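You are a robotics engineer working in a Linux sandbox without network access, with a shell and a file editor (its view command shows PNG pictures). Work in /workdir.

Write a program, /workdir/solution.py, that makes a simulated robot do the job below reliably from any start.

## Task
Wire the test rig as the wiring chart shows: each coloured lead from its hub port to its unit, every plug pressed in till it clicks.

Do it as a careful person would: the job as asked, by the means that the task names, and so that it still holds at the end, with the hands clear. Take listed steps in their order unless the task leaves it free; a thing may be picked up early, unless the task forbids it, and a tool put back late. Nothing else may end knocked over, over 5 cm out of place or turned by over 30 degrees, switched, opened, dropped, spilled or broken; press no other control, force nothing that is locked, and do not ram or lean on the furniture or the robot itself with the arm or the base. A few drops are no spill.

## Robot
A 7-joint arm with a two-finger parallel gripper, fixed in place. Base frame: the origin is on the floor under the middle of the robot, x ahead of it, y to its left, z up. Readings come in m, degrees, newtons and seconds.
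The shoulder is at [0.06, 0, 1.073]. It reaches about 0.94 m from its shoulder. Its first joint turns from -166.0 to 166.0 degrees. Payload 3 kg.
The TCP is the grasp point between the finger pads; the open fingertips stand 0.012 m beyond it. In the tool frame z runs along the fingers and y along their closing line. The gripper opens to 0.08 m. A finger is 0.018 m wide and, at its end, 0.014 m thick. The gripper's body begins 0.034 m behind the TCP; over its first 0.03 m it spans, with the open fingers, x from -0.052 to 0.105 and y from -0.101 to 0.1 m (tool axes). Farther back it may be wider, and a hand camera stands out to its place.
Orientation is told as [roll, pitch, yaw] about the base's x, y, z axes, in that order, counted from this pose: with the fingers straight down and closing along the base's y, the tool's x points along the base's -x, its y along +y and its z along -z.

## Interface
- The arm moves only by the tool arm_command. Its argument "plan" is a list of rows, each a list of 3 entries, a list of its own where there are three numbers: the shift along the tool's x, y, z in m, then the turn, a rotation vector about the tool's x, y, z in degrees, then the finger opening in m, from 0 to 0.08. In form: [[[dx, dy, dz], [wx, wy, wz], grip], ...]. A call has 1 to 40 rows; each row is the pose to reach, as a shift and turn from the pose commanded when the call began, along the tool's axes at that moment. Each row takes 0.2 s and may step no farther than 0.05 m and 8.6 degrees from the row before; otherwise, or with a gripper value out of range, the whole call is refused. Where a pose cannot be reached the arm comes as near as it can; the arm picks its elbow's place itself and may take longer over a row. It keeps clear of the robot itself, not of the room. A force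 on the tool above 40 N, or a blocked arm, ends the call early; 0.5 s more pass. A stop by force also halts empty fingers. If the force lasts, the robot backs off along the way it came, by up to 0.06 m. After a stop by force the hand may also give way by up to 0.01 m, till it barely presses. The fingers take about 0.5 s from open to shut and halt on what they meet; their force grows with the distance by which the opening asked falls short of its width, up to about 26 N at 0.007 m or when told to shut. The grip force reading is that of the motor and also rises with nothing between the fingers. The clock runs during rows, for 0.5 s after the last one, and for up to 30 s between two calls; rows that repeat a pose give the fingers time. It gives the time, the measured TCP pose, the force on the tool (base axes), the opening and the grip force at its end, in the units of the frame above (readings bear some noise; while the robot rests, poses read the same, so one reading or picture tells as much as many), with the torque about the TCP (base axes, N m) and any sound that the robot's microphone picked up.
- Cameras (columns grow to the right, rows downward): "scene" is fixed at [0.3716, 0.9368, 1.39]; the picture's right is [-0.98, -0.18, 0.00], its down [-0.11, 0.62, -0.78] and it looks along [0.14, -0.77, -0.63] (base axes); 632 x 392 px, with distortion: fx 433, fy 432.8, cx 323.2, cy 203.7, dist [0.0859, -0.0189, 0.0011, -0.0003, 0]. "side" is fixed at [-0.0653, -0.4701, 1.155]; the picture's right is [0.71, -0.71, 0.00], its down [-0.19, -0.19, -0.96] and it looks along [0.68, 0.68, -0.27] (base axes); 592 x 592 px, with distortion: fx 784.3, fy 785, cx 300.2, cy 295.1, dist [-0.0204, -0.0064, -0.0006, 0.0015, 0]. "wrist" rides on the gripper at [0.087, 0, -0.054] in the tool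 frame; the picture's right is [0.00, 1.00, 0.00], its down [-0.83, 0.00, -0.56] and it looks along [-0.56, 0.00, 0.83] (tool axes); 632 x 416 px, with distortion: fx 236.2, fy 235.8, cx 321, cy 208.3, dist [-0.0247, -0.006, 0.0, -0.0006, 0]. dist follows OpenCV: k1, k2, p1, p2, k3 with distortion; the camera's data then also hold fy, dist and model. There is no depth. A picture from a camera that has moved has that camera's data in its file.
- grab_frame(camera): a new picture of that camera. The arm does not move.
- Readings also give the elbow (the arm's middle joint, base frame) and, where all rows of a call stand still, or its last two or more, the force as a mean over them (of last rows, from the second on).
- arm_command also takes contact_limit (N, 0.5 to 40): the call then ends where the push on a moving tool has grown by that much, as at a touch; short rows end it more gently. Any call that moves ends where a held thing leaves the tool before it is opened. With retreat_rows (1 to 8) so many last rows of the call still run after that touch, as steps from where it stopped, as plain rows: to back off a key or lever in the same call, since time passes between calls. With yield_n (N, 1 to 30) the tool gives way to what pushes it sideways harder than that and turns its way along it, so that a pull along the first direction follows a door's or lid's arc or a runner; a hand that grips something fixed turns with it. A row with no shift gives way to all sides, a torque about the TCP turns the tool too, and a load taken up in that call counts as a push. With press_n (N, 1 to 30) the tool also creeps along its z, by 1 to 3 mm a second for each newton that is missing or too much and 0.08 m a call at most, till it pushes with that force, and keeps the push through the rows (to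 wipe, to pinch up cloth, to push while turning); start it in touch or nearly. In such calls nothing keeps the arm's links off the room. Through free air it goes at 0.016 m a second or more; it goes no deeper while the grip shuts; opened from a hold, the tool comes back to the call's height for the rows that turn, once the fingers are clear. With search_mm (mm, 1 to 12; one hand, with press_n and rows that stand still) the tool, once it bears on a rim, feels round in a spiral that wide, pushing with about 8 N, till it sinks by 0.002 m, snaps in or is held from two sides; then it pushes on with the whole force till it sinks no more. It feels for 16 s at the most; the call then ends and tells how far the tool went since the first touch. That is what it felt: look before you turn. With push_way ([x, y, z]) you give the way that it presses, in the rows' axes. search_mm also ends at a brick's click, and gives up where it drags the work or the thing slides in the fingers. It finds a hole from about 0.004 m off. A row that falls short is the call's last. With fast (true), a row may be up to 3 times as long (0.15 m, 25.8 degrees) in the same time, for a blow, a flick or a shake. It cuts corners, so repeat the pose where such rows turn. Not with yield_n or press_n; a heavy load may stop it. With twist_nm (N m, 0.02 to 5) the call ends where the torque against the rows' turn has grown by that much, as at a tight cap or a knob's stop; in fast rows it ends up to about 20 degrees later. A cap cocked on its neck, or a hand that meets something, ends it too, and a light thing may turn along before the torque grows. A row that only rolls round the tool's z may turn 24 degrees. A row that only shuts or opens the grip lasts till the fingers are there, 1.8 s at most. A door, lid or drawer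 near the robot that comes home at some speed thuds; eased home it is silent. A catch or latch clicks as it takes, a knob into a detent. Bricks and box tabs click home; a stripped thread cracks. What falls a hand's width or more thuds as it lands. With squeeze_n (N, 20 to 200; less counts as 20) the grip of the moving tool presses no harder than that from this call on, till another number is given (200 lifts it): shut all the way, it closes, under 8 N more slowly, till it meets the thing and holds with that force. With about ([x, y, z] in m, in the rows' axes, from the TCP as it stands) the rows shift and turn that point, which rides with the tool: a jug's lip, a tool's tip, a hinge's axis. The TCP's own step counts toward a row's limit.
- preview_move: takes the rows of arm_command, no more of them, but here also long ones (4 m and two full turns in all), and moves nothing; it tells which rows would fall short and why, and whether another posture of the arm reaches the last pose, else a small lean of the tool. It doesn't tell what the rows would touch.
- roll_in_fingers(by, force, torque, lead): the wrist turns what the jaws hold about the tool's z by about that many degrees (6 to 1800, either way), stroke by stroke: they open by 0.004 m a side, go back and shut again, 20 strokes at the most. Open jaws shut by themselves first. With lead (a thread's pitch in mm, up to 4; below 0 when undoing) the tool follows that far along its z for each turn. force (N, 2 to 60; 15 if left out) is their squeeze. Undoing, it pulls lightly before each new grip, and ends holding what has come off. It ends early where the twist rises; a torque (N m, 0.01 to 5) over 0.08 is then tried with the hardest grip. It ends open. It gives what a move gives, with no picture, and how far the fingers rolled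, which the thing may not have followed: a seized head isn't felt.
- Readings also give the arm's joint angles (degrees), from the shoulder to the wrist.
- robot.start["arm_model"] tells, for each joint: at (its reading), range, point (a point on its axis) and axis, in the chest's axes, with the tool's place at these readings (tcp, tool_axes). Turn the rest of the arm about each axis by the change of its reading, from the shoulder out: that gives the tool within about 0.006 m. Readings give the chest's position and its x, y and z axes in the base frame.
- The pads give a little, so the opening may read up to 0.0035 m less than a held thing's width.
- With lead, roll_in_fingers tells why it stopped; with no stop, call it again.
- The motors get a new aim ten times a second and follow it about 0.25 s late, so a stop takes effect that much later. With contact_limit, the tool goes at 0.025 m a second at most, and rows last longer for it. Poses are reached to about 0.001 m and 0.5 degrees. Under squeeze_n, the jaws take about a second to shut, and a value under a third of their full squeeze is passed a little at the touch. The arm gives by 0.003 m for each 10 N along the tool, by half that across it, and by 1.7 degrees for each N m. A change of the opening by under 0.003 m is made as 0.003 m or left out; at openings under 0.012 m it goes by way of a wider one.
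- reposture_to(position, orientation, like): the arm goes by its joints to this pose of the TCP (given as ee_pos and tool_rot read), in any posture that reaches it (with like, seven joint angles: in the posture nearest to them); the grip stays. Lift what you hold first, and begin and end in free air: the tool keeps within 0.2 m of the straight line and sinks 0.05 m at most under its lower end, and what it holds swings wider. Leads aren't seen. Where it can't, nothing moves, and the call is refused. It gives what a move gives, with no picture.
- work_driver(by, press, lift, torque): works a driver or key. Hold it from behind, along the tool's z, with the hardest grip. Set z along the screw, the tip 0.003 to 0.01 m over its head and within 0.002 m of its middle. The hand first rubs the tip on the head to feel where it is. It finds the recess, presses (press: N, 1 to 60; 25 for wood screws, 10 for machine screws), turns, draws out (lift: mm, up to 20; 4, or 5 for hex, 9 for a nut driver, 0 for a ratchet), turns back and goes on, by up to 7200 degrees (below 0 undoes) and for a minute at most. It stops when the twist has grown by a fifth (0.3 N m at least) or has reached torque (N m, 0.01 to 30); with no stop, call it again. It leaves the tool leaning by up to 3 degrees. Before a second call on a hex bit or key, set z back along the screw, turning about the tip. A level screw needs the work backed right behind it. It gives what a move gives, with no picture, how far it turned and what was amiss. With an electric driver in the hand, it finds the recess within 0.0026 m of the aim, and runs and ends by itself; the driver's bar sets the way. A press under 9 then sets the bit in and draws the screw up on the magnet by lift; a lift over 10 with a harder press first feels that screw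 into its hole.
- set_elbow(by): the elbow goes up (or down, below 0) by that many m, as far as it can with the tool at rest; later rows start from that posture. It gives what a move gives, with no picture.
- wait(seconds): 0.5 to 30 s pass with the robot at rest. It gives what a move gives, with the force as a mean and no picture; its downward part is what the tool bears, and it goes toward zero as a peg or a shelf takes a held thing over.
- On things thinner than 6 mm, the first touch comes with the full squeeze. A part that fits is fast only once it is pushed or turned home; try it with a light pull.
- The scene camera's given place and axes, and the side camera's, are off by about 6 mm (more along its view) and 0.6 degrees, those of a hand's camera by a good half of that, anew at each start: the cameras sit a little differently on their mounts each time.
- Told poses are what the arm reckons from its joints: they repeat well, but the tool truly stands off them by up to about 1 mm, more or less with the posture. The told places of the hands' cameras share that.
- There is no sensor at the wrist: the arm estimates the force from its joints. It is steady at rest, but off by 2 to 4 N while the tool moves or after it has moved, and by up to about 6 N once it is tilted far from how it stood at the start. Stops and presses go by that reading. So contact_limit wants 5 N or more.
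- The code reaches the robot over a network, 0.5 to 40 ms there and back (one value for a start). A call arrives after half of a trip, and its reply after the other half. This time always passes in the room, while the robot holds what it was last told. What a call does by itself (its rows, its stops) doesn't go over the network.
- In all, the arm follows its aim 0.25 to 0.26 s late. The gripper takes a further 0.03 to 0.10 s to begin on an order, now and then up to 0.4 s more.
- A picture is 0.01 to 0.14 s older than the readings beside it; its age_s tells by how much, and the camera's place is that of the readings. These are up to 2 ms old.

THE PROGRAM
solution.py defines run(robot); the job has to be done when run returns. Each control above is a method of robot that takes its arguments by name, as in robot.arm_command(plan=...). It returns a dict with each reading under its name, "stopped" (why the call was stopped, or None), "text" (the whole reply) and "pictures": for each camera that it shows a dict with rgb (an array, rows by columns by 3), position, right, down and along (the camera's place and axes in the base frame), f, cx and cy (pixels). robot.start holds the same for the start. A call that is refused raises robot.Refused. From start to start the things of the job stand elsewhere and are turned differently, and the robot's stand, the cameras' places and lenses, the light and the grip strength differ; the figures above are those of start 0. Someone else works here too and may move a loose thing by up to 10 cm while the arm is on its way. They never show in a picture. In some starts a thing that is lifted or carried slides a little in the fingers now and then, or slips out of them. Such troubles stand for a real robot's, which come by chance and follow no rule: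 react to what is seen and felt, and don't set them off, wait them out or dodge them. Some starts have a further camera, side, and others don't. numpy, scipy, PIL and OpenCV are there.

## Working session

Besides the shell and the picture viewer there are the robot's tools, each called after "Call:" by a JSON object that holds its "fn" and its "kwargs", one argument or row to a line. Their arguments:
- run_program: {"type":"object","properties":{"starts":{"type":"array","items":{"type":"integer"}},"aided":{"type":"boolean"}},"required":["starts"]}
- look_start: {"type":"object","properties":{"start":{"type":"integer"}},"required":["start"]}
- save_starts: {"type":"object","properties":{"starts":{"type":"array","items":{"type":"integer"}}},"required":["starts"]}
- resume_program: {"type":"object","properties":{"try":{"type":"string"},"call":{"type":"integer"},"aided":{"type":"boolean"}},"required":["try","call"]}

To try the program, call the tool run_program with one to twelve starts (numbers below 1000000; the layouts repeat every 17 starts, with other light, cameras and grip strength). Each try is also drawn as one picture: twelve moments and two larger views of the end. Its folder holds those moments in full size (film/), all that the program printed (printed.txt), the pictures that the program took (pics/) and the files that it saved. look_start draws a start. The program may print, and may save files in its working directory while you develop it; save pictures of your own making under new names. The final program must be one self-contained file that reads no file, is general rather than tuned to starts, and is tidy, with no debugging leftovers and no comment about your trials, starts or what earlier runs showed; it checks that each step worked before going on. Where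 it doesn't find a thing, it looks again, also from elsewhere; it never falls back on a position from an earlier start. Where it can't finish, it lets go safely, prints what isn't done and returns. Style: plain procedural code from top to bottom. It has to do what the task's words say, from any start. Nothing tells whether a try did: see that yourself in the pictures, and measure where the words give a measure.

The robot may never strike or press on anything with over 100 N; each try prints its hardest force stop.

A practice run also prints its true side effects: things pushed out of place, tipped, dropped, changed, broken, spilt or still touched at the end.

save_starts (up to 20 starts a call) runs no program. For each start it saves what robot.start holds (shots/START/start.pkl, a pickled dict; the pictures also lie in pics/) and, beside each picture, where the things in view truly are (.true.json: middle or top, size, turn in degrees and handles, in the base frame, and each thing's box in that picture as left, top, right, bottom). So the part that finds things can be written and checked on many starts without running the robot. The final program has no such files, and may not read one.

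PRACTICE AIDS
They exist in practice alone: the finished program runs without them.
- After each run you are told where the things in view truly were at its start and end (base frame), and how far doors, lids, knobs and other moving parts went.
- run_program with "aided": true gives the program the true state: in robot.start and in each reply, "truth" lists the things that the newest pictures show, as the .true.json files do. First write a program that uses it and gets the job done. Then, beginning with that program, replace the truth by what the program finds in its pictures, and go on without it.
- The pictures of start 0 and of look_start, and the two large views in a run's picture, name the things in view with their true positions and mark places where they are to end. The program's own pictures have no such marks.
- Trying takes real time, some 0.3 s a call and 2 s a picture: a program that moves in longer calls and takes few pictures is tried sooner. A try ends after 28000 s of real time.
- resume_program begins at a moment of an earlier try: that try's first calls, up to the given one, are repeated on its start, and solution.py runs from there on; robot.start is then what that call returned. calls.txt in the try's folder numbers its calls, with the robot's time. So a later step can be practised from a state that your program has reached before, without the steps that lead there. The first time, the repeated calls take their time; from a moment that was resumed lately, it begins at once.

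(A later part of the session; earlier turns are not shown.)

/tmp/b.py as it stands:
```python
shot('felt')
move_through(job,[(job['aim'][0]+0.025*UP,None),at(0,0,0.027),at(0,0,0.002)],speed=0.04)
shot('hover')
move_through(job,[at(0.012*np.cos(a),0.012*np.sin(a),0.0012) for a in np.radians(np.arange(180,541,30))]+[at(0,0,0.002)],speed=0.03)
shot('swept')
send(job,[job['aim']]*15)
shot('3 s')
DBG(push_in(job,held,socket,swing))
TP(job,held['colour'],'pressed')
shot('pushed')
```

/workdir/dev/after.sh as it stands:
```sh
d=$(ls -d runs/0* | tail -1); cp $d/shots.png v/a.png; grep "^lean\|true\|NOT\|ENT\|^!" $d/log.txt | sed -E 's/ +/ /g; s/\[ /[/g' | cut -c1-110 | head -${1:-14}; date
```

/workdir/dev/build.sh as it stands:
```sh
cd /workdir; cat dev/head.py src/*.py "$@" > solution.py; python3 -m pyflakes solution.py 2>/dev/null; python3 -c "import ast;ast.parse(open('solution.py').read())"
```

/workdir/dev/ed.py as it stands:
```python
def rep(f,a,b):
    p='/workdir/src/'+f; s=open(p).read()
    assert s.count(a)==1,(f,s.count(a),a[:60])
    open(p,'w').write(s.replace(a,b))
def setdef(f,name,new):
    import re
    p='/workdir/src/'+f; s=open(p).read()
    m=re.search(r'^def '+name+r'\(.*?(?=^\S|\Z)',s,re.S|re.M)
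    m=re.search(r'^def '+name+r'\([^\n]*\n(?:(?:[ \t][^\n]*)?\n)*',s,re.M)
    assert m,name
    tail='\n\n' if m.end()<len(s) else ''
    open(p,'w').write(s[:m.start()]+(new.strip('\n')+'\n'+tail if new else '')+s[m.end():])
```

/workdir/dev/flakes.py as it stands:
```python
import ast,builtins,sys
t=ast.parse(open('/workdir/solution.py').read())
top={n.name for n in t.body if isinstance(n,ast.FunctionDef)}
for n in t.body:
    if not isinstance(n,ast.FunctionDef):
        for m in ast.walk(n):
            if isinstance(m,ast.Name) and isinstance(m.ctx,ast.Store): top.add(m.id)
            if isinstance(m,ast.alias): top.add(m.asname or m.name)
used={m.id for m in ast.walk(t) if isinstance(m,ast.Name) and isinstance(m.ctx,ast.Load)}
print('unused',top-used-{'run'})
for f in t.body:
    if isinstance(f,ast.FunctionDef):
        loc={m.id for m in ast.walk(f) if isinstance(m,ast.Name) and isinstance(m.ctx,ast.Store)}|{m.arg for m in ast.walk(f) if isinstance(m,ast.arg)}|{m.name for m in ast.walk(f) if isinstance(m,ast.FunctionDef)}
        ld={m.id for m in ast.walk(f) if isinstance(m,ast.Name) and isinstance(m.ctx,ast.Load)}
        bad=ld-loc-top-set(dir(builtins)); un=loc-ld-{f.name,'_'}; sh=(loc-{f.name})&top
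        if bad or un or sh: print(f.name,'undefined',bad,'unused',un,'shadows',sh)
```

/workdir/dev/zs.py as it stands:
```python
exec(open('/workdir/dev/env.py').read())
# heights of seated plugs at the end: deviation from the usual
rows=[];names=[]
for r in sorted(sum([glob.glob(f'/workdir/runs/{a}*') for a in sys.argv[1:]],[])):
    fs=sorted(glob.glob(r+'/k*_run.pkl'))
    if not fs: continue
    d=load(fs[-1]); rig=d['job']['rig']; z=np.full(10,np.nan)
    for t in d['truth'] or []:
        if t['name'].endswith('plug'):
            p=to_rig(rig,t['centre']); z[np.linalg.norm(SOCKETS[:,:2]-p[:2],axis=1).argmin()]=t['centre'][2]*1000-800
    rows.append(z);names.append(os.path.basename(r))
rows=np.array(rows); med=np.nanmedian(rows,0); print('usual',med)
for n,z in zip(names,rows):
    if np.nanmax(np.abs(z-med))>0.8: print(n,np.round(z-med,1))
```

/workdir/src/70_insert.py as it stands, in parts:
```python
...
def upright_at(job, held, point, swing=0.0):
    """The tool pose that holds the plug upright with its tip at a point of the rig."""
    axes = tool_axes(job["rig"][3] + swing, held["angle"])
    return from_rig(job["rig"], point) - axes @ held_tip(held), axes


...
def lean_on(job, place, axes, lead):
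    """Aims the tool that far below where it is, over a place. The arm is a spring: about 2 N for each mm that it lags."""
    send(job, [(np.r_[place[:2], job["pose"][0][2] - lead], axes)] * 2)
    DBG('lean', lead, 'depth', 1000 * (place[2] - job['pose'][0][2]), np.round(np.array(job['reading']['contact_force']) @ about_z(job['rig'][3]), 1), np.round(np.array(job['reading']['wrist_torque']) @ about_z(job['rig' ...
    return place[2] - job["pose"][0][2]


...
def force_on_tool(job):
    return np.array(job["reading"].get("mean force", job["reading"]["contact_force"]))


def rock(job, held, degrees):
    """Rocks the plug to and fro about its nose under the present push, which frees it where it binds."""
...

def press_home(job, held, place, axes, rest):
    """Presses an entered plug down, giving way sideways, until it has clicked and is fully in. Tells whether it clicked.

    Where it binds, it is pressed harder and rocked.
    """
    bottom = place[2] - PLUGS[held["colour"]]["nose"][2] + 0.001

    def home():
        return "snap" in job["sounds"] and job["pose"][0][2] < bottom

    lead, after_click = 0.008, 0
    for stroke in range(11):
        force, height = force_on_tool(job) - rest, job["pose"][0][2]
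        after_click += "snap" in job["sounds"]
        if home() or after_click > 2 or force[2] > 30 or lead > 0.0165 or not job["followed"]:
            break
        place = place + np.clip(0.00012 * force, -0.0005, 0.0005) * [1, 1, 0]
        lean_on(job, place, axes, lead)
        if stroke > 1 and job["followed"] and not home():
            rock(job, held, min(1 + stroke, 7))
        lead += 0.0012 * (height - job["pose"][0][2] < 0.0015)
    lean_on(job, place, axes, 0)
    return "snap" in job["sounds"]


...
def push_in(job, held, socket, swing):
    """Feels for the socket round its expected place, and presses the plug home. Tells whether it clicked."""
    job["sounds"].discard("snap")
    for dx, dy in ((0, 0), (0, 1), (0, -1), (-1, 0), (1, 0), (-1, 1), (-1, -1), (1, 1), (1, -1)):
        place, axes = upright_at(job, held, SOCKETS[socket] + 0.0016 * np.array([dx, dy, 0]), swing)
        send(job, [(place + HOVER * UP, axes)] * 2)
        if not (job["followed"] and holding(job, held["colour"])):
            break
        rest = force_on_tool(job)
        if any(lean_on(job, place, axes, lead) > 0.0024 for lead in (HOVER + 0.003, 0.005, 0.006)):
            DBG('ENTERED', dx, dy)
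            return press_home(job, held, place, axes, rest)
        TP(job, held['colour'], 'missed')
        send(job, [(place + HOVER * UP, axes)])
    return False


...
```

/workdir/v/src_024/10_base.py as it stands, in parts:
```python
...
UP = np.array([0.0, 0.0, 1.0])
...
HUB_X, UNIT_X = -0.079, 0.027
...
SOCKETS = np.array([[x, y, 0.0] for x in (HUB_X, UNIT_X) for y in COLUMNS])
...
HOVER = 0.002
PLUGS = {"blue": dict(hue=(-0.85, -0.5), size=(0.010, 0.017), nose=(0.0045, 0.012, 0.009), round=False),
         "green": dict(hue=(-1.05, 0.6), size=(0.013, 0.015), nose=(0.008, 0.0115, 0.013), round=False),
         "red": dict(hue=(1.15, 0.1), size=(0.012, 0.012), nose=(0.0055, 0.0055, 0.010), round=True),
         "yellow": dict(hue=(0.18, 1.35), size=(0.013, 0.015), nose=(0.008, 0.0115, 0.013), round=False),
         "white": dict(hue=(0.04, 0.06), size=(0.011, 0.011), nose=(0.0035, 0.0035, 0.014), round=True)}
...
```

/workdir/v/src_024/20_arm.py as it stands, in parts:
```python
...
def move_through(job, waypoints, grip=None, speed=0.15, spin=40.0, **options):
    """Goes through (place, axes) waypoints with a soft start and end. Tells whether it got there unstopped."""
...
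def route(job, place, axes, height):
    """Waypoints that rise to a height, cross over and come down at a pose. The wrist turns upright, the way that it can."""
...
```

```bash
cd /workdir && cat src/10_base.py src/20_arm.py
```

```text
"""Wires the test rig as its chart shows."""
import cv2
import numpy as np
from scipy.optimize import least_squares
from scipy.spatial.transform import Rotation

DOWN = np.diag([-1.0, 1.0, -1.0])
UP = np.array([0.0, 0.0, 1.0])
SHOULDER = np.array([0.06, 0.0, 1.073])
EYE = np.array([0.087, 0.0, -0.054])
PAD_MIDDLE = np.array([0.0, 0.0, 0.003])
PAD_FACE, PAD_BACK, PAD_TIP = 0.009, 0.0096, 0.0105

# The rig's frame: origin in the middle of the sockets' plane, x from the hub to the units, y to the left.
COLUMNS = 0.052 * np.array([2, 1, 0, -1, -2])
HUB_X, UNIT_X = -0.079, 0.027
HUB_FRONT, HUB_BACK, HUB_END = -0.105, -0.061, 0.130
UNIT_FRONT, UNIT_BACK = -0.001, 0.044
BOARD_X, BOARD_Y, BOARD_Z, BENCH_Z = 0.115, 0.134, -0.028, -0.044
SOCKETS = np.array([[x, y, 0.0] for x in (HUB_X, UNIT_X) for y in COLUMNS])
USUAL_BENCH = 0.75

# The chart's frame: at the sockets' height under the middle of its hub row, x into its face, which leans back.
CHART_PADS = np.array([[x, 1.5 * y, z] for x, z in ((0.0, 0.0174), (0.0667, 0.1324)) for y in COLUMNS])
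CHART_FOOT, CHART_HALF, CHART_TOP, CHART_SLOPE = -0.035, 0.21, 0.225, 1.73

# A plug's frame: origin in the middle of its body, z along the nose, y across its wide side.
# hue is (log red/green, log green/blue); size and nose are extents along the plug's axes.
HALF_BODY, RELIEF = 0.013, 0.010
FULL_LEAN, WIPE_RANGE = 28, 62
HOVER = 0.002
PLUGS = {"blue": dict(hue=(-0.85, -0.5), size=(0.010, 0.017), nose=(0.0045, 0.012, 0.009), round=False),
         "green": dict(hue=(-1.05, 0.6), size=(0.013, 0.015), nose=(0.008, 0.0115, 0.013), round=False),
         "red": dict(hue=(1.15, 0.1), size=(0.012, 0.012), nose=(0.0055, 0.0055, 0.010), round=True),
         "yellow": dict(hue=(0.18, 1.35), size=(0.013, 0.015), nose=(0.008, 0.0115, 0.013), round=False),
         "white": dict(hue=(0.04, 0.06), size=(0.011, 0.011), nose=(0.0035, 0.0035, 0.014), round=True)}


# ---------------------------------------------------------------- geometry

def about_z(degrees):
    c, s = np.cos(np.radians(degrees)), np.sin(np.radians(degrees))
    return np.array([[c, -s, 0], [s, c, 0], [0, 0, 1]])


def about_y(degrees):
    c, s = np.cos(np.radians(degrees)), np.sin(np.radians(degrees))
    return np.array([[c, 0, s], [0, 1, 0], [-s, 0, c]])


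def turn(vector):
    return cv2.Rodrigues(np.asarray(vector, float))[0]


def unit(vector):
    return vector / (np.linalg.norm(vector, axis=-1, keepdims=True) + 1e-12)


def tool_axes(heading, lean=0.0):
    """Fingers down and tipped towards the heading by lean; the hand camera trails behind."""
    return about_z(heading) @ about_y(-lean) @ DOWN


def bearing(point):
    return np.degrees(np.arctan2(point[1] - SHOULDER[1], point[0] - SHOULDER[0]))


def from_rig(rig, points):
    return np.asarray(points, float) @ about_z(rig[3]).T + rig[:3]


def to_rig(rig, points):
    return (np.asarray(points, float) - rig[:3]) @ about_z(rig[3])


def camera_pose(picture, mount=None):
    """Place and axes of a camera, with the correction for how it sits on its mount."""
    mount = picture.get("mount", np.zeros(6)) if mount is None else mount
    axes = np.array([picture["right"], picture["down"], picture["along"]]).T
    return picture["position"] + axes @ mount[:3], axes @ turn(mount[3:])


def to_pixels(picture, seen):
    depth = np.maximum(seen[..., 2], 1e-3)
    x, y = np.clip(seen[..., 0] / depth, -1.7, 1.7), np.clip(seen[..., 1] / depth, -1.2, 1.2)
    k1, k2, p1, p2, k3 = picture.get("dist", np.zeros(5))
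    r = x * x + y * y
    scale = 1 + r * (k1 + r * (k2 + r * k3))
    u = x * scale + 2 * p1 * x * y + p2 * (r + 2 * x * x)
    v = y * scale + p1 * (r + 2 * y * y) + 2 * p2 * x * y
    return np.stack([picture["cx"] + picture["f"] * u, picture["cy"] + picture.get("fy", picture["f"]) * v], -1)


def project(picture, points, mount=None):
    place, axes = camera_pose(picture, mount)
    return to_pixels(picture, (np.asarray(points) - place) @ axes)


def rays(picture, pixels):
    matrix = np.array([[picture["f"], 0, picture["cx"]], [0, picture.get("fy", picture["f"]), picture["cy"]], [0, 0, 1]])
    flat = cv2.undistortPoints(np.asarray(pixels, float).reshape(-1, 1, 2), matrix,
                               np.asarray(picture.get("dist", np.zeros(5)), float)).reshape(-1, 2)
    place, axes = camera_pose(picture)
    return place, unit(np.c_[flat, np.ones(len(flat))] @ axes.T)


def on_level(picture, pixels, height):
    place, ways = rays(picture, pixels)
    return place + ways * ((height - place[2]) / np.minimum(ways[:, 2:], -1e-3))


def sample(image, pixels, how=cv2.INTER_LINEAR):
    return cv2.remap(image, np.asarray(pixels, np.float32), None, how)


def level_grid(frame, xs, ys, z=0.0):
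    """Points of a level grid in a rig-like frame; rows run along its x and columns along its y."""
    x, y = np.meshgrid(xs, ys, indexing="ij")
    return from_rig(frame, np.stack([x, y, np.full_like(x, z)], -1))


def log_colours(picture, dark=8):
    return np.log(cv2.GaussianBlur(picture["rgb"].astype(np.float32), (0, 0), 0.7) + dark)


def box_corners(low, high):
    return np.array([[x, y, z] for x in (low[0], high[0]) for y in (low[1], high[1]) for z in (low[2], high[2])])


def finger_parts(opening):
    """Corners of the convex pieces of both fingers, in the tool frame."""
    inner = opening / 2
    tip = box_corners((-0.009, inner, -0.0065), (0.009, inner + 0.0145, 0.012))
    shank = np.r_[box_corners((-0.009, inner + 0.008, -0.006), (0.009, inner + 0.016, -0.006)),
                  box_corners((-0.0105, inner + 0.014, -0.045), (0.0105, inner + 0.028, -0.026))]
    return [part * [1, side, 1] for side in (1, -1) for part in (tip, shank)]


def clear_of_hand(picture, margin=1):
    """1 where the picture shows the room and 0 where it shows the gripper."""
    mask = np.ones(picture["rgb"].shape[:2], np.uint8)
    if "tool" in picture:
        place, axes = picture["tool"]
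        for part in finger_parts(picture["opening"]):
            hull = cv2.convexHull(np.round(project(picture, part @ axes.T + place) * 16).astype(np.int32))
            cv2.fillConvexPoly(mask, hull, 0, shift=4)
        mask[int(0.91 * len(mask)):] = 0
        mask = cv2.erode(mask, np.ones((2 * margin + 1,) * 2, np.uint8))
    return mask.astype(np.float32)


def fine_peak(scores):
    """Index of the greatest score, to a fraction of a step, and that score."""
    top = np.unravel_index(scores.argmax(), scores.shape)
    fine = np.array(top, float)
    for axis, index in enumerate(top):
        if 0 < index < scores.shape[axis] - 1:
            low, mid, high = (scores[top[:axis] + (index + k,) + top[axis + 1:]] for k in (-1, 0, 1))
            fine[axis] += 0.5 * (low - high) / min(low - 2 * mid + high, -1e-9)
    return fine, scores[top]


# ---------------------------------------------------------------- moving the arm

def measured_pose(reading):
    return np.array(reading["ee_pos"]), Rotation.from_euler("xyz", reading["tool_rot"], degrees=True).as_matrix() @ DOWN


def stretch(place, axes):
    """Distance from the shoulder to the wrist that a tool pose needs; the straight arm makes 0.719 m."""
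    offset = SHOULDER - (place - 0.207 * axes[:, 2])
    along = offset @ axes[:, 2]
    return np.hypot(along, np.linalg.norm(offset - along * axes[:, 2]) - 0.088)


def wrist_state(place, axes):
    """The last joint's angle at a pose with the elbow up, and the elbow's distance from the tool's axis, where the wrist flips."""
    joint = place - 0.207 * axes[:, 2]
    wrist = joint - 0.088 * about_z(bearing(joint))[:, 0]
    for _ in range(4):
        span, along = min(np.linalg.norm(wrist - SHOULDER), 0.719), unit(wrist - SHOULDER)
        bend = np.arccos(min((span ** 2 + 0.3928 ** 2 - 0.3266 ** 2) / (2 * span * 0.3928), 1)) + 0.2116
        elbow = wrist + 0.384 * (unit(UP - along * along[2]) * np.sin(bend) - along * np.cos(bend))
        offset = (elbow - joint) @ axes * [1, 1, 0]
        wrist = joint + 0.088 * axes @ unit(offset)
    return (np.degrees(np.arctan2(-offset[1], offset[0])) + 210) % 360 - 210, np.linalg.norm(offset)


def listen(job, reading):
    job["sounds"] |= {sound for sound in ("snap", "pop") if sound in str(reading.get("heard", ""))}


def note_reading(job, reading, aim=None):
    """Keeps the newest reading, its sounds, whether the arm followed, and the pose from which the next rows count."""
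    pose = measured_pose(reading)
    followed = (aim is not None and not reading["stopped"] and np.linalg.norm(aim[0] - pose[0]) < 0.025
                and angle_between(aim[1], pose[1]) < 3)
    job.update(reading=reading, pose=pose, followed=followed, aim=aim if followed else pose)
    listen(job, reading)
    DBG('   .', reading['time_s'], to_rig(job['rig'], pose[0]), reading['tool_rot'], 'F', np.round(np.array(reading.get('mean force', reading['contact_force'])) @ about_z(job['rig'][3]), 1), 'w', reading['gripper_width'], reading['grasp_force'], 'q', [int(a) for a in reading['joint angles']], reading.get('heard', ''))
    DBG('NOT FOLLOWED', reading['stopped'], [l for l in reading['text'].split('\n') if l.split(':')[0] not in reading]) if aim is not None and not followed else 0


def command(job, control, aim, **arguments):
    """Calls one of the robot's controls. A refusal counts as a move that the arm didn't follow."""
    try:
        note_reading(job, control(**arguments), aim)
    except job["robot"].Refused:
        DBG('! refused', _sys.exc_info()[1])
        job["followed"] = False
    return job["reading"]


def send(job, poses, grip=None, **options):
    """Runs poses of the base frame as the rows of one call."""
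    job["grip"] = job["grip"] if grip is None else float(np.clip(grip, 0, 0.08))
    place, axes = job["aim"]
    plan = [[((p - place) @ axes).tolist(), Rotation.from_matrix(axes.T @ a).as_rotvec(degrees=True).tolist(), job["grip"]]
            for p, a in poses]
    return command(job, job["robot"].arm_command, poses[-1], plan=plan, **options)


def move_through(job, waypoints, grip=None, speed=0.15, spin=40.0, **options):
    """Goes through (place, axes) waypoints with a soft start and end. Tells whether it got there unstopped."""
    poses = [job["aim"]]
    for place, axes in waypoints:
        poses.append((np.array(place, float), poses[-1][1] if axes is None else axes))
    turns = [Rotation.from_matrix(a[1].T @ b[1]).as_rotvec() for a, b in zip(poses, poses[1:])]
    spans = [max(np.linalg.norm(b[0] - a[0]) / speed, np.degrees(np.linalg.norm(w)) / spin, 1e-4)
             for a, b, w in zip(poses, poses[1:], turns)]
    ends = np.cumsum(spans)
    count = int(np.ceil(ends[-1] / 0.2))
    rows = []
    for moment in ends[-1] * (1 - np.cos(np.pi * np.arange(1, count + 1) / count)) / 2:
        k = min(int(np.searchsorted(ends, moment)), len(spans) - 1)
        share = 1 - (ends[k] - moment) / spans[k]
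        rows.append((poses[k][0] + share * (poses[k + 1][0] - poses[k][0]), poses[k][1] @ turn(share * turns[k])))
    while rows:
        start = job["aim"]
        batch = rows[:40]
        far = [k for k, row in enumerate(batch) if angle_between(start[1], row[1]) > 160]
        batch = batch[:far[0]] if far else batch
        rows = rows[len(batch):]
        long_rows = any(np.linalg.norm(a[0] - b[0]) > 0.048 or angle_between(a[1], b[1]) > 8.0
                        for a, b in zip([start] + batch, batch))
        send(job, batch, grip, **(dict(options, fast=True) if long_rows else options))
        if not job["followed"]:
            return False
    return True


def move(job, place, axes=None, **options):
    return move_through(job, [(place, axes)], **options)


def settle(job):
    """In free air: takes out the drift between the pose from which the rows count and the measured one."""
    (aim, aim_axes), (place, axes) = job["aim"], job["pose"]
    job["aim"] = aim + 0.7 * (place - aim), axes if angle_between(aim_axes, axes) > 0.6 else aim_axes


def raise_elbow(job):
    """Brings the elbow back over the line from the shoulder to the hand, from where it drifts off."""
    sideways = about_z(bearing(job["pose"][0]))[:, 1]
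    if abs((job["reading"]["elbow"] - SHOULDER) @ sideways) > 0.07:
        command(job, job["robot"].set_elbow, job["aim"], by=0.3)
        DBG('! elbow')


def wrist_heading(place, axes, last_joint):
    """The tool's heading, counted within the turn that goes with that angle of the last joint."""
    lowest = bearing(place) - last_joint - 180
    return lowest + (np.degrees(np.arctan2(-axes[0, 1], axes[1, 1])) - lowest) % 360


def route(job, place, axes, height):
    """Waypoints that rise to a height, cross over and come down at a pose. The wrist turns upright, the way that it can."""
    start, end = (np.r_[point[:2], max(point[2], height)] for point in (job["aim"][0], place))
    headings = wrist_heading(*job["aim"], job["reading"]["joint angles"][6]), wrist_heading(place, axes, wrist_state(place, axes)[0])
    between = [(start + share * (end - start), tool_axes(headings[0] + share * (headings[1] - headings[0])))
               for share in (0.2, 0.5, 0.8) if abs(headings[1] - headings[0]) > 20]
    return [(start, None)] + [within_reach(*pose, 0.715) for pose in between + [(end, axes)]] + [(place, axes)]


def travel(job, place, axes, grip=None):
    """Takes the empty hand to a pose, by way of a fresh posture if the arm gets stuck at its joints' limits."""
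    if not move_through(job, route(job, place, axes, job["rig"][2] + 0.16), grip, speed=0.22, spin=50):
        move(job, job["aim"][0] - 0.12 * job["aim"][1][:, 2])
        way = bearing(job["aim"][0])
        rest = SHOULDER + about_z(way) @ [0.45, 0, 0.03]
        command(job, job["robot"].reposture_to, None, position=rest.tolist(), orientation=[0, 0, way], like=[way, -5, 0, 120, 0, 60, 0])
        move_through(job, route(job, place, axes, job["rig"][2] + 0.16), grip, speed=0.22, spin=50)
    settle(job)
    return job["followed"]


def angle_between(axes, other):
    return np.degrees(np.arccos(np.clip((np.trace(axes.T @ other) - 1) / 2, -1, 1)))


def set_grip(job, opening):
    return send(job, [job["aim"]], opening)["gripper_width"]


def look(job, camera="wrist"):
    reading = job["robot"].grab_frame(camera=camera)
    listen(job, reading)
    picture = dict(reading["pictures"][camera])
    if camera == "wrist":
        picture.update(mount=job["mount"], tool=job["pose"], opening=job["reading"]["gripper_width"])
    KEEP(job, picture)
    return picture


def within_reach(place, axes, longest=0.70):
    while stretch(place, axes) > longest:
        place = place - 0.01 * about_z(bearing(place))[:, 0]
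    return place, axes


def viewing_pose(target, heading, lean, height, back):
    """The tool pose that puts the hand camera that high over a target and that far behind it."""
    axes = tool_axes(heading, lean)
    return target + UP * height - about_z(heading)[:, 0] * back - axes @ EYE, axes


def view(job, *viewpoint):
    """Takes a picture, with empty open fingers, from as near to a viewing pose as the arm reaches."""
    travel(job, *within_reach(*viewing_pose(*viewpoint)), 0.08)
    return look(job)
```

```bash
cd /workdir && python3 dev/atfeel.py 028_start216 white9_580 /tmp/b.py; ls runs | tail -20
```

```text
['410 635.8 s arm_command']
027_start206
027_start207
027_start208
027_start209
027_start213
027_start215
028_start210
028_start211
028_start212
028_start214
028_start216
028_start217
028_start218
028_start219
028_start220
028_start221
028_start222
028_start223
029_start211
030_start211
```

Call:
{"fn": "resume_program", "kwargs": {
  "try": "028_start216",
  "call": 410,
  "aided": true
}}

```text
start 216: the program ran to its end; ended at 670 s after 30 calls; force stops 0; side effects: rig white lead a is still touched; rig blue lead is still touched; picture: runs/031_start216/film.png
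truly, at the start (base frame, m): red lead middle [0.709, 0.041, 0.757]; red plug middle [0.729, 0.142, 0.76], turned -179.0 degrees; red plug middle [0.685, 0.141, 0.76], turned -179.0 degrees; yellow lead middle [0.463, 0.037, 0.757]; yellow plug middle [0.483, 0.139, 0.76], turned -179.0 degrees; yellow plug middle [0.439, 0.138, 0.76], turned -179.0 degrees; green lead middle [0.791, 0.042, 0.757]; green plug middle [0.811, 0.145, 0.76], turned -179.0 degrees; green plug middle [0.767, 0.144, 0.76], turned -179.0 degrees; white lead middle [0.545, 0.038, 0.757]; white plug middle [0.565, 0.141, 0.76], turned -179.0 degrees; white plug middle [0.521, 0.14, 0.76], turned -179.0 degrees; blue lead middle [0.626, 0.04, 0.757]; blue plug middle [0.647, 0.14, 0.759], turned -179.0 degrees; blue plug middle [0.603, 0.139, 0.759], turned -179.0 degrees; leads tray middle [0.626, 0.063, 0.77], turned -179.0 degrees
truly, at the end (base frame, m): red lead middle [0.658, 0.437, 0.83]; red plug middle [0.571, 0.477, 0.807], turned 170.0 degrees; red plug middle [0.667, 0.407, 0.807], turned -99.0 degrees; yellow lead middle [0.635, 0.355, 0.83]; yellow plug middle [0.65, 0.305, 0.805], turned -100.0 degrees; yellow plug middle [0.563, 0.425, 0.805], turned 81.0 degrees; green lead middle [0.614, 0.46, 0.82]; green plug middle [0.554, 0.373, 0.805], turned -99.0 degrees; green plug middle [0.676, 0.459, 0.805], turned -99.0 degrees; white lead middle [0.619, 0.305, 0.814]; white plug middle [0.642, 0.254, 0.804], turned -69.0 degrees; white plug middle [0.481, 0.299, 0.767], turned 84.0 degrees; blue lead middle [0.637, 0.289, 0.822]; blue plug middle [0.659, 0.356, 0.807], turned 81.0 degrees; blue plug middle [0.537, 0.271, 0.807], turned -100.0 degrees; test rig middle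 [0.631, 0.361, 0.785], turned -100.0 degrees
```

```bash
cd /workdir && sh dev/after.sh 20; python3 dev/atfeel.py 028_start222 red6_243 /tmp/b.py
```

```text
lean 0.005 depth 0.6072 [0.6 -1.8 4.5] [0.05 0.12 -0.07] set()
lean 0.005 depth 0.6072 [-0.9 -2.9 9.8] [0.05 0.11 -0.07] set()
lean 0.006 depth 0.7072 [-1.2 -3.3 11.8] [-0.03 0.12 -0.13] set()
 true missed white rig [0.0281 -0.1037 0.0239] tool [-0.0023 -0.0002 0.0164] yaw -60 tilt 3
lean 0.005 depth 0.9072 [0.2 -2.9 4. ] [0.17 0.13 -0.07] set()
lean 0.005 depth 0.9072 [-1.1 -4.3 9.6] [0.17 0.13 -0.08] set()
lean 0.006 depth 1.0072 [-1.7 -3.2 11.4] [0.09 0.12 -0.04] set()
 true missed white rig [0.0279 -0.1027 0.0239] tool [-0.0022 0.0002 0.016 ] yaw -60 tilt 1
lean 0.005 depth 0.7072 [0.7 2. 3.3] [-0.03 0.02 -0.11] set()
lean 0.005 depth 3.2072 [1.1 2.5 3.5] [0.03 -0.16 0.06] set()
ENTERED 0 -1
lean 0.008 depth 7.9072 [1.7 0.8 6.1] [0.09 -0.08 0.1 ] set()
lean 0.008 depth 9.4072 [-2.5 -1.7 12.2] [0.1 -0. 0.13] set()
lean 0.008 depth 10.0072 [-0.9 -1.1 14.6] [0.18 -0.09 0.02] set()
 true rocked white rig [0.0281 -0.1037 0.0139] tool [-0.0015 -0.0001 0.0163] yaw -60 tilt 0
lean 0.0092 depth 10.5072 [-0.5 -0.7 16. ] [-0.02 0.06 0.11] set()
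 true rocked white rig [0.0281 -0.1037 0.0139] tool [-0.0017 -0.0001 0.0151] yaw -60 tilt 1
lean 0.0104 depth 12.5072 [0.5 0.6 16.3] [-0.08 0.09 -0.14] set()
 true rocked white rig [0.0281 -0.1037 0.0109] tool [-0.0019 -0.0002 0.0145] yaw -60 tilt 0
lean 0 depth 15.2072 [4.9 1.4 1.1] [0.13 0.18 0.08] {'snap'}
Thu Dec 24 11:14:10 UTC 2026
['188 294.1 s arm_command']
```

View /workdir/v/a.png

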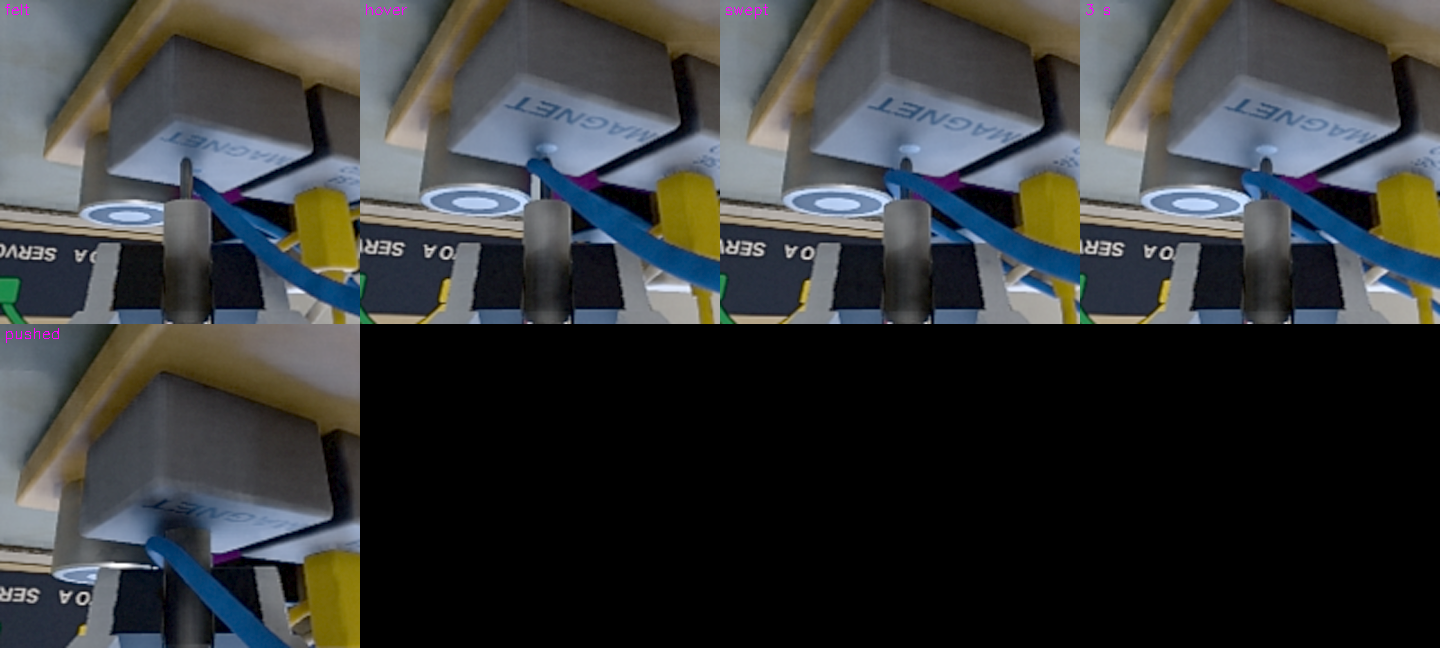

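Call:
{"fn": "resume_program", "kwargs": {
  "try": "028_start222",
  "call": 188,
  "aided": true
}}

```text
start 222: the program ran to its end; ended at 317 s after 19 calls; force stops 0; side effects: rig red lead b is still touched; rig green lead is still touched; picture: runs/032_start222/film.png
truly, at the start (base frame, m): red lead middle [0.758, -0.008, 0.757]; red plug middle [0.781, 0.092, 0.76], turned 179.0 degrees; red plug middle [0.737, 0.093, 0.76], turned 179.0 degrees; yellow lead middle [0.512, -0.004, 0.757]; yellow plug middle [0.535, 0.097, 0.76], turned 179.0 degrees; yellow plug middle [0.491, 0.098, 0.76], turned 179.0 degrees; green lead middle [0.84, -0.008, 0.757]; green plug middle [0.863, 0.093, 0.76], turned 179.0 degrees; green plug middle [0.819, 0.094, 0.76], turned 179.0 degrees; white lead middle [0.594, -0.006, 0.757]; white plug middle [0.617, 0.097, 0.76], turned 179.0 degrees; white plug middle [0.573, 0.097, 0.76], turned 179.0 degrees; blue lead middle [0.676, -0.006, 0.757]; blue plug middle [0.699, 0.093, 0.759], turned 179.0 degrees; blue plug middle [0.655, 0.094, 0.759], turned 179.0 degrees; leads tray middle [0.677, 0.017, 0.77], turned 179.0 degrees
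truly, at the end (base frame, m): red lead middle [0.65, 0.397, 0.818]; red plug middle [0.507, 0.402, 0.764], turned 122.0 degrees; red plug middle [0.686, 0.377, 0.807], turned -84.0 degrees; yellow lead middle [0.512, -0.004, 0.757]; yellow plug middle [0.535, 0.097, 0.76], turned 179.0 degrees; yellow plug middle [0.491, 0.098, 0.76], turned 179.0 degrees; green lead middle [0.663, 0.355, 0.826]; green plug middle [0.586, 0.317, 0.805], turned 95.0 degrees; green plug middle [0.684, 0.429, 0.805], turned -85.0 degrees; white lead middle [0.594, -0.006, 0.757]; white plug middle [0.618, 0.097, 0.76], turned 179.0 degrees; white plug middle [0.574, 0.097, 0.76], turned 179.0 degrees; blue lead middle [0.659, 0.301, 0.826]; blue plug middle [0.594, 0.213, 0.807], turned -86.0 degrees; blue plug middle [0.692, 0.325, 0.807], turned -85.0 degrees; test rig middle [0.664, 0.323, 0.785], turned -85.0 degrees
```

```bash
cd /workdir && sh dev/after.sh 20; python3 dev/atfeel.py 024_start116 red6_230 /tmp/b.py
```

```text
lean 0.005 depth 0.9667 [-1.6 2.1 3.2] [-0.13 -0.11 0.07] set()
lean 0.005 depth 2.3667 [-3.1 -0.7 7.9] [-0.05 -0.14 0.11] set()
lean 0.006 depth 3.8667 [-3.7 -0.8 10.3] [-0.1 -0.16 0.08] set()
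ENTERED 0 0
lean 0.008 depth 4.8667 [-4. -1.2 14.2] [-0.17 -0.08 0.03] set()
lean 0.0092 depth 6.5667 [-3.2 0.6 15.3] [-0.16 -0.04 0.04] set()
lean 0.0092 depth 6.9667 [-4.6 -0. 17.6] [-0.17 -0.05 0.04] set()
 true rocked red rig [0.0268 0.0518 0.0154] tool [-0.0031 -0.0004 0.013 ] yaw -90 tilt 1
lean 0.0092 depth 8.6667 [-4.1 -0.7 17.4] [0.11 0.11 0.03] {'snap'}
 true rocked red rig [0.0258 0.0519 0.0144] tool [-0.0027 -0.0002 0.0106] yaw -89 tilt 7
lean 0 depth 11.2667 [3.1 4.2 2.3] [0.23 0.1 0.16] {'snap'}
 true pressed red rig [0.0258 0.0519 0.0144] tool [-0.0027 -0.0002 0.0105] yaw -89 tilt 6
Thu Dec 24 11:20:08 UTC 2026
['194 279.2 s arm_command']
```

View /workdir/v/a.png

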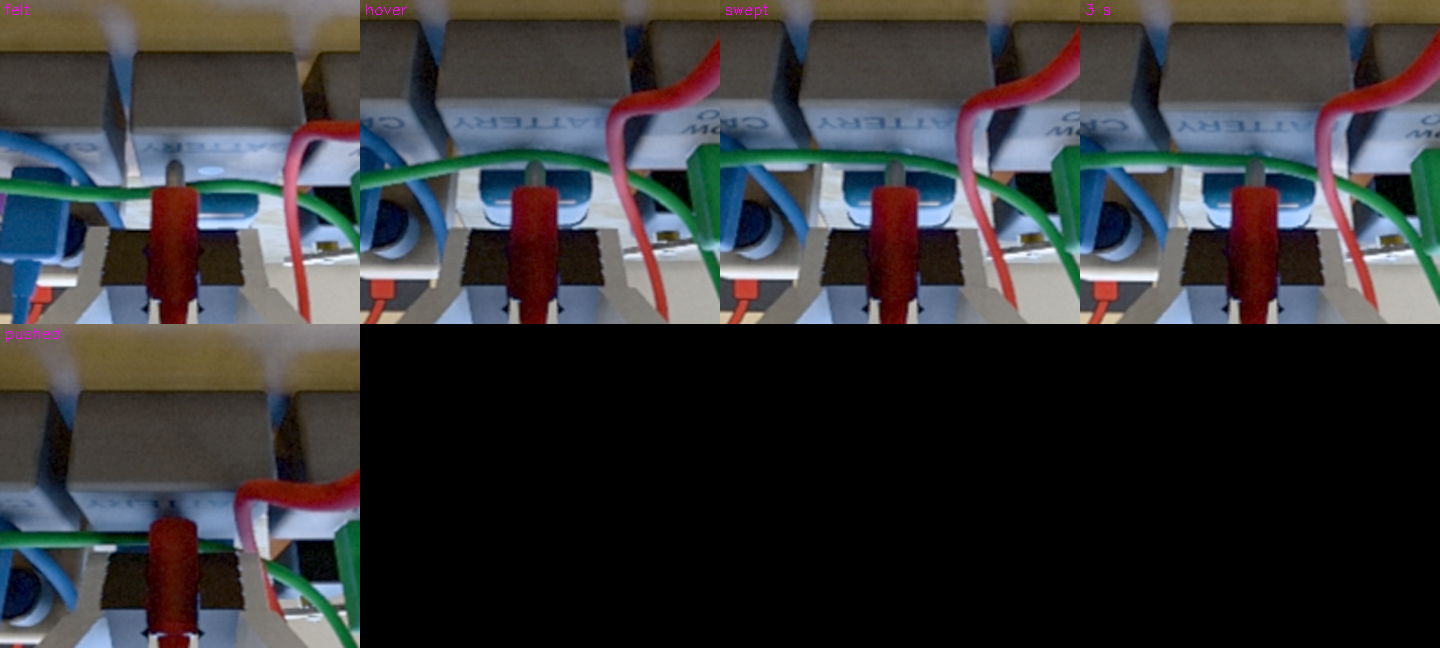

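```bash
cd /workdir && cat > /tmp/ac.py <<'E'
import glob,re
for d in sorted(glob.glob('runs/02[78]_*')):
    L=open(d+'/log.txt').read().split('\n')
    sec=None;buf=[]
    for l in L:
        if l.startswith('====='): sec=l[6:]
        if l.startswith('ENTERED'): buf=[]
        if l.startswith('lean'):
            w=l.split(); buf.append(f"L{float(w[3]):.1f}{'*' if 'snap' in l else ''}")
        if l.strip().startswith('true rocked') or l.strip().startswith('true pressed'):
            m=re.search(r'rig \[(.*?)\]',l); z=float(m.group(1).split()[2])*1000
            buf.append(f"{'r' if 'rocked' in l else 'P'}{z:.1f}/{l.split()[-1]}")
            if 'pressed' in l:
                s=' '.join(buf)
                if re.search(r'\* r',s) or s.count('*')>2: print(d[5:],sec,' '.join(buf[-8:]))
E
python3 /tmp/ac.py; python3 dev/zs.py 028
```

```text
027_start204 white3_486 L8.4 L12.8* L13.5* L13.5* P12.0/1
027_start205 white3_593 L8.1 L9.3 L13.0* r11.0/2 L13.7* P11.0/2
028_start210 red0_293 L4.9 r13.9/5 L8.9* r12.9/4 L9.0* r12.9/4 L8.9* P13.9/5
028_start211 red6_253 L3.8 L5.0 L5.3 r13.5/3 L9.0* r13.5/2 L9.1* P13.5/2
028_start211 red0_322 L4.1 L4.6 L5.2 r13.5/3 L9.0* r13.5/1 L9.3* P13.5/1
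028_start219 red0_299 L4.7 r14.6/8 L8.7* r14.6/7 L8.9* r14.6/6 L8.4* P14.6/6
028_start220 blue4_80 L8.0* L8.7* L8.6* P14.3/4
028_start222 red6_243 L6.6 r15.4/1 L7.3 r14.4/1 L9.0* r16.4/9 L9.4* P16.4/11
028_start222 red0_311 L4.8 L8.9* L9.0* r13.4/2 L9.0* P13.4/2
028_start223 red0_353 L3.6 r18.2/8 L4.6 r14.2/7 L9.0* r14.2/5 L9.7* P14.2/5
usual [7. 5. 5. 4. 7. 5. 6. 7. 5. 4.]
028_start210 [0. 0. 0. 0. 1. 0. 0. 0. 0. 0.]
028_start212 [ 0.  0.  0.  0.  0. -1.  1.  0.  0.  0.]
028_start216 [0. 0. 0. 0. 1. 0. 1. 0. 0. 3.]
028_start219 [0. 0. 0. 0. 1. 0. 0. 0. 0. 0.]
028_start220 [ 0.  0.  0.  0.  1.  0.  0.  0. -1.  0.]
028_start221 [-1.  0.  0.  0.  0.  0.  0.  0.  0.  0.]
028_start222 [ 0.  0.  0.  0.  0.  0.  3.  0. -1.  0.]
028_start223 [0. 0. 0. 0. 0. 0. 1. 0. 0. 0.]
```

```bash
cd /workdir && cp -r src v/src_028 && cat > /tmp/e.py <<'E'
exec(open('/workdir/dev/ed.py').read())
setdef('70_insert.py','press_home','''def press_home(job, held, place, axes, rest):
    """Presses an entered plug down, giving way sideways, until it has clicked and is fully in. Tells whether it clicked.

    Where it binds before the click, it is pressed harder and rocked.
    """
    bottom = place[2] - PLUGS[held["colour"]]["nose"][2] + 0.001
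    lead, after_click = 0.008, 0
    for stroke in range(11):
        force, height = force_on_tool(job) - rest, job["pose"][0][2]
        after_click += "snap" in job["sounds"]
        if after_click and height < bottom or after_click > 2 or force[2] > 30 or lead > 0.0165 or not job["followed"]:
            break
        place = place + np.clip(0.00012 * force, -0.0005, 0.0005) * [1, 1, 0]
        lean_on(job, place, axes, lead)
        if stroke > 1 and job["followed"] and "snap" not in job["sounds"]:
            rock(job, held, min(1 + stroke, 7))
        lead += 0.0012 * (height - job["pose"][0][2] < 0.0015)
    lean_on(job, place, axes, 0)
    return "snap" in job["sounds"]
''')
rep('70_insert.py','''    """Feels for the socket round its expected place, and presses the plug home. Tells whether it clicked."""
    job["sounds"].discard("snap")
''','''    """Feels for the socket round its expected place, and presses the plug home. Tells whether it clicked.

    A round plug comes to its unit from above, so that its thin nose drags no cable under its shoulder.
    """
    job["sounds"].discard("snap")
    if PLUGS[held["colour"]]["round"] and SOCKETS[socket, 0] == UNIT_X:
        over_socket = upright_at(job, held, SOCKETS[socket] + HOVER * UP, swing)
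        move_through(job, route(job, *over_socket, over_socket[0][2] + 0.025), speed=0.04)
''')
E
python3 /tmp/e.py && sh dev/build.sh && python3 dev/flakes.py | grep -v "undefined set() unused set()"; cat dev/head.py
```

```text
unused {'SCENE'}
import pickle as _pk, time as _time, sys as _sys
import numpy as _np
_np.set_printoptions(precision=4, suppress=True, linewidth=200)
_log=open('log.txt','w'); _N=[0]; _T0=_time.time()
def DBG(*a):
    print(*[round(float(x),4) if isinstance(x,(float,_np.floating)) else x for x in a],file=_log,flush=True)
def KEEP(job,picture):
    _N[0]+=1
    who=_sys._getframe(2).f_code.co_name
    name=f'k{_N[0]:03d}_{who}'
    DBG('   pic',name,'real',int(_time.time()-_T0))
    _pk.dump(dict(pic=picture,truth=job['reading'].get('truth'),job={k:v for k,v in job.items() if k not in ('robot','reading')}),open(name+'.pkl','wb'))
def TP(job,c,tag=''):
    T=[t for t in job['reading'].get('truth') or [] if t['name']==c+' plug']
    if T:
        p,A=job['pose']; t=min(T,key=lambda t:_np.linalg.norm(t['centre']-p))
        DBG('   true',tag,c,'rig',to_rig(job['rig'],t['centre']),'tool',(t['centre']-p)@A,'yaw',round(t['yaw']-job['rig'][3]),'tilt',t['tilt'])
def VS(job,col,p,A,grasp):
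    T=[t for t in job['reading'].get('truth') or [] if t['name']==col+' plug']
    c=p+A[:,2]*(PLUGS[col]['nose'][2]-RELIEF)/2
    out=['plug',col,to_rig(job['rig'],p),_np.round(A[:,2]@about_z(job['rig'][3]),2),'roll',round(A[2,1],2),'cost',grasp and round(grasp[0],1)]
    if T:
        t=min(T,key=lambda t:_np.linalg.norm(t['centre']-c))
        out+=['err',_np.round((c-t['centre'])*1000,1),round(_np.degrees(_np.arccos(abs(A[2,2])))-t['tilt']),round((_np.degrees(_np.arctan2(A[1,1],A[0,1]))-t['yaw']+90)%180-90)]
    DBG(*out)
def SCENE(job):
    for cam in ('scene','side'):
        if cam in job['robot'].start['pictures']:
            pic=job['robot'].grab_frame(camera=cam)['pictures'][cam]
            u,v=project(pic,from_rig(job['rig'],[-0.05,0,0.05])); h=int(0.22*pic['f']/_np.linalg.norm(pic['position']-job['rig'][:3]))
            M=_np.array([[1,0,h-u],[0,1,h-v]])*200/h
            cv2.imwrite(f"s{int(job['reading']['time_s']):04d}_{cam}.jpg",cv2.warpAffine(pic['rgb'][:,:,::-1],M,(400,400),flags=cv2.INTER_CUBIC))
```

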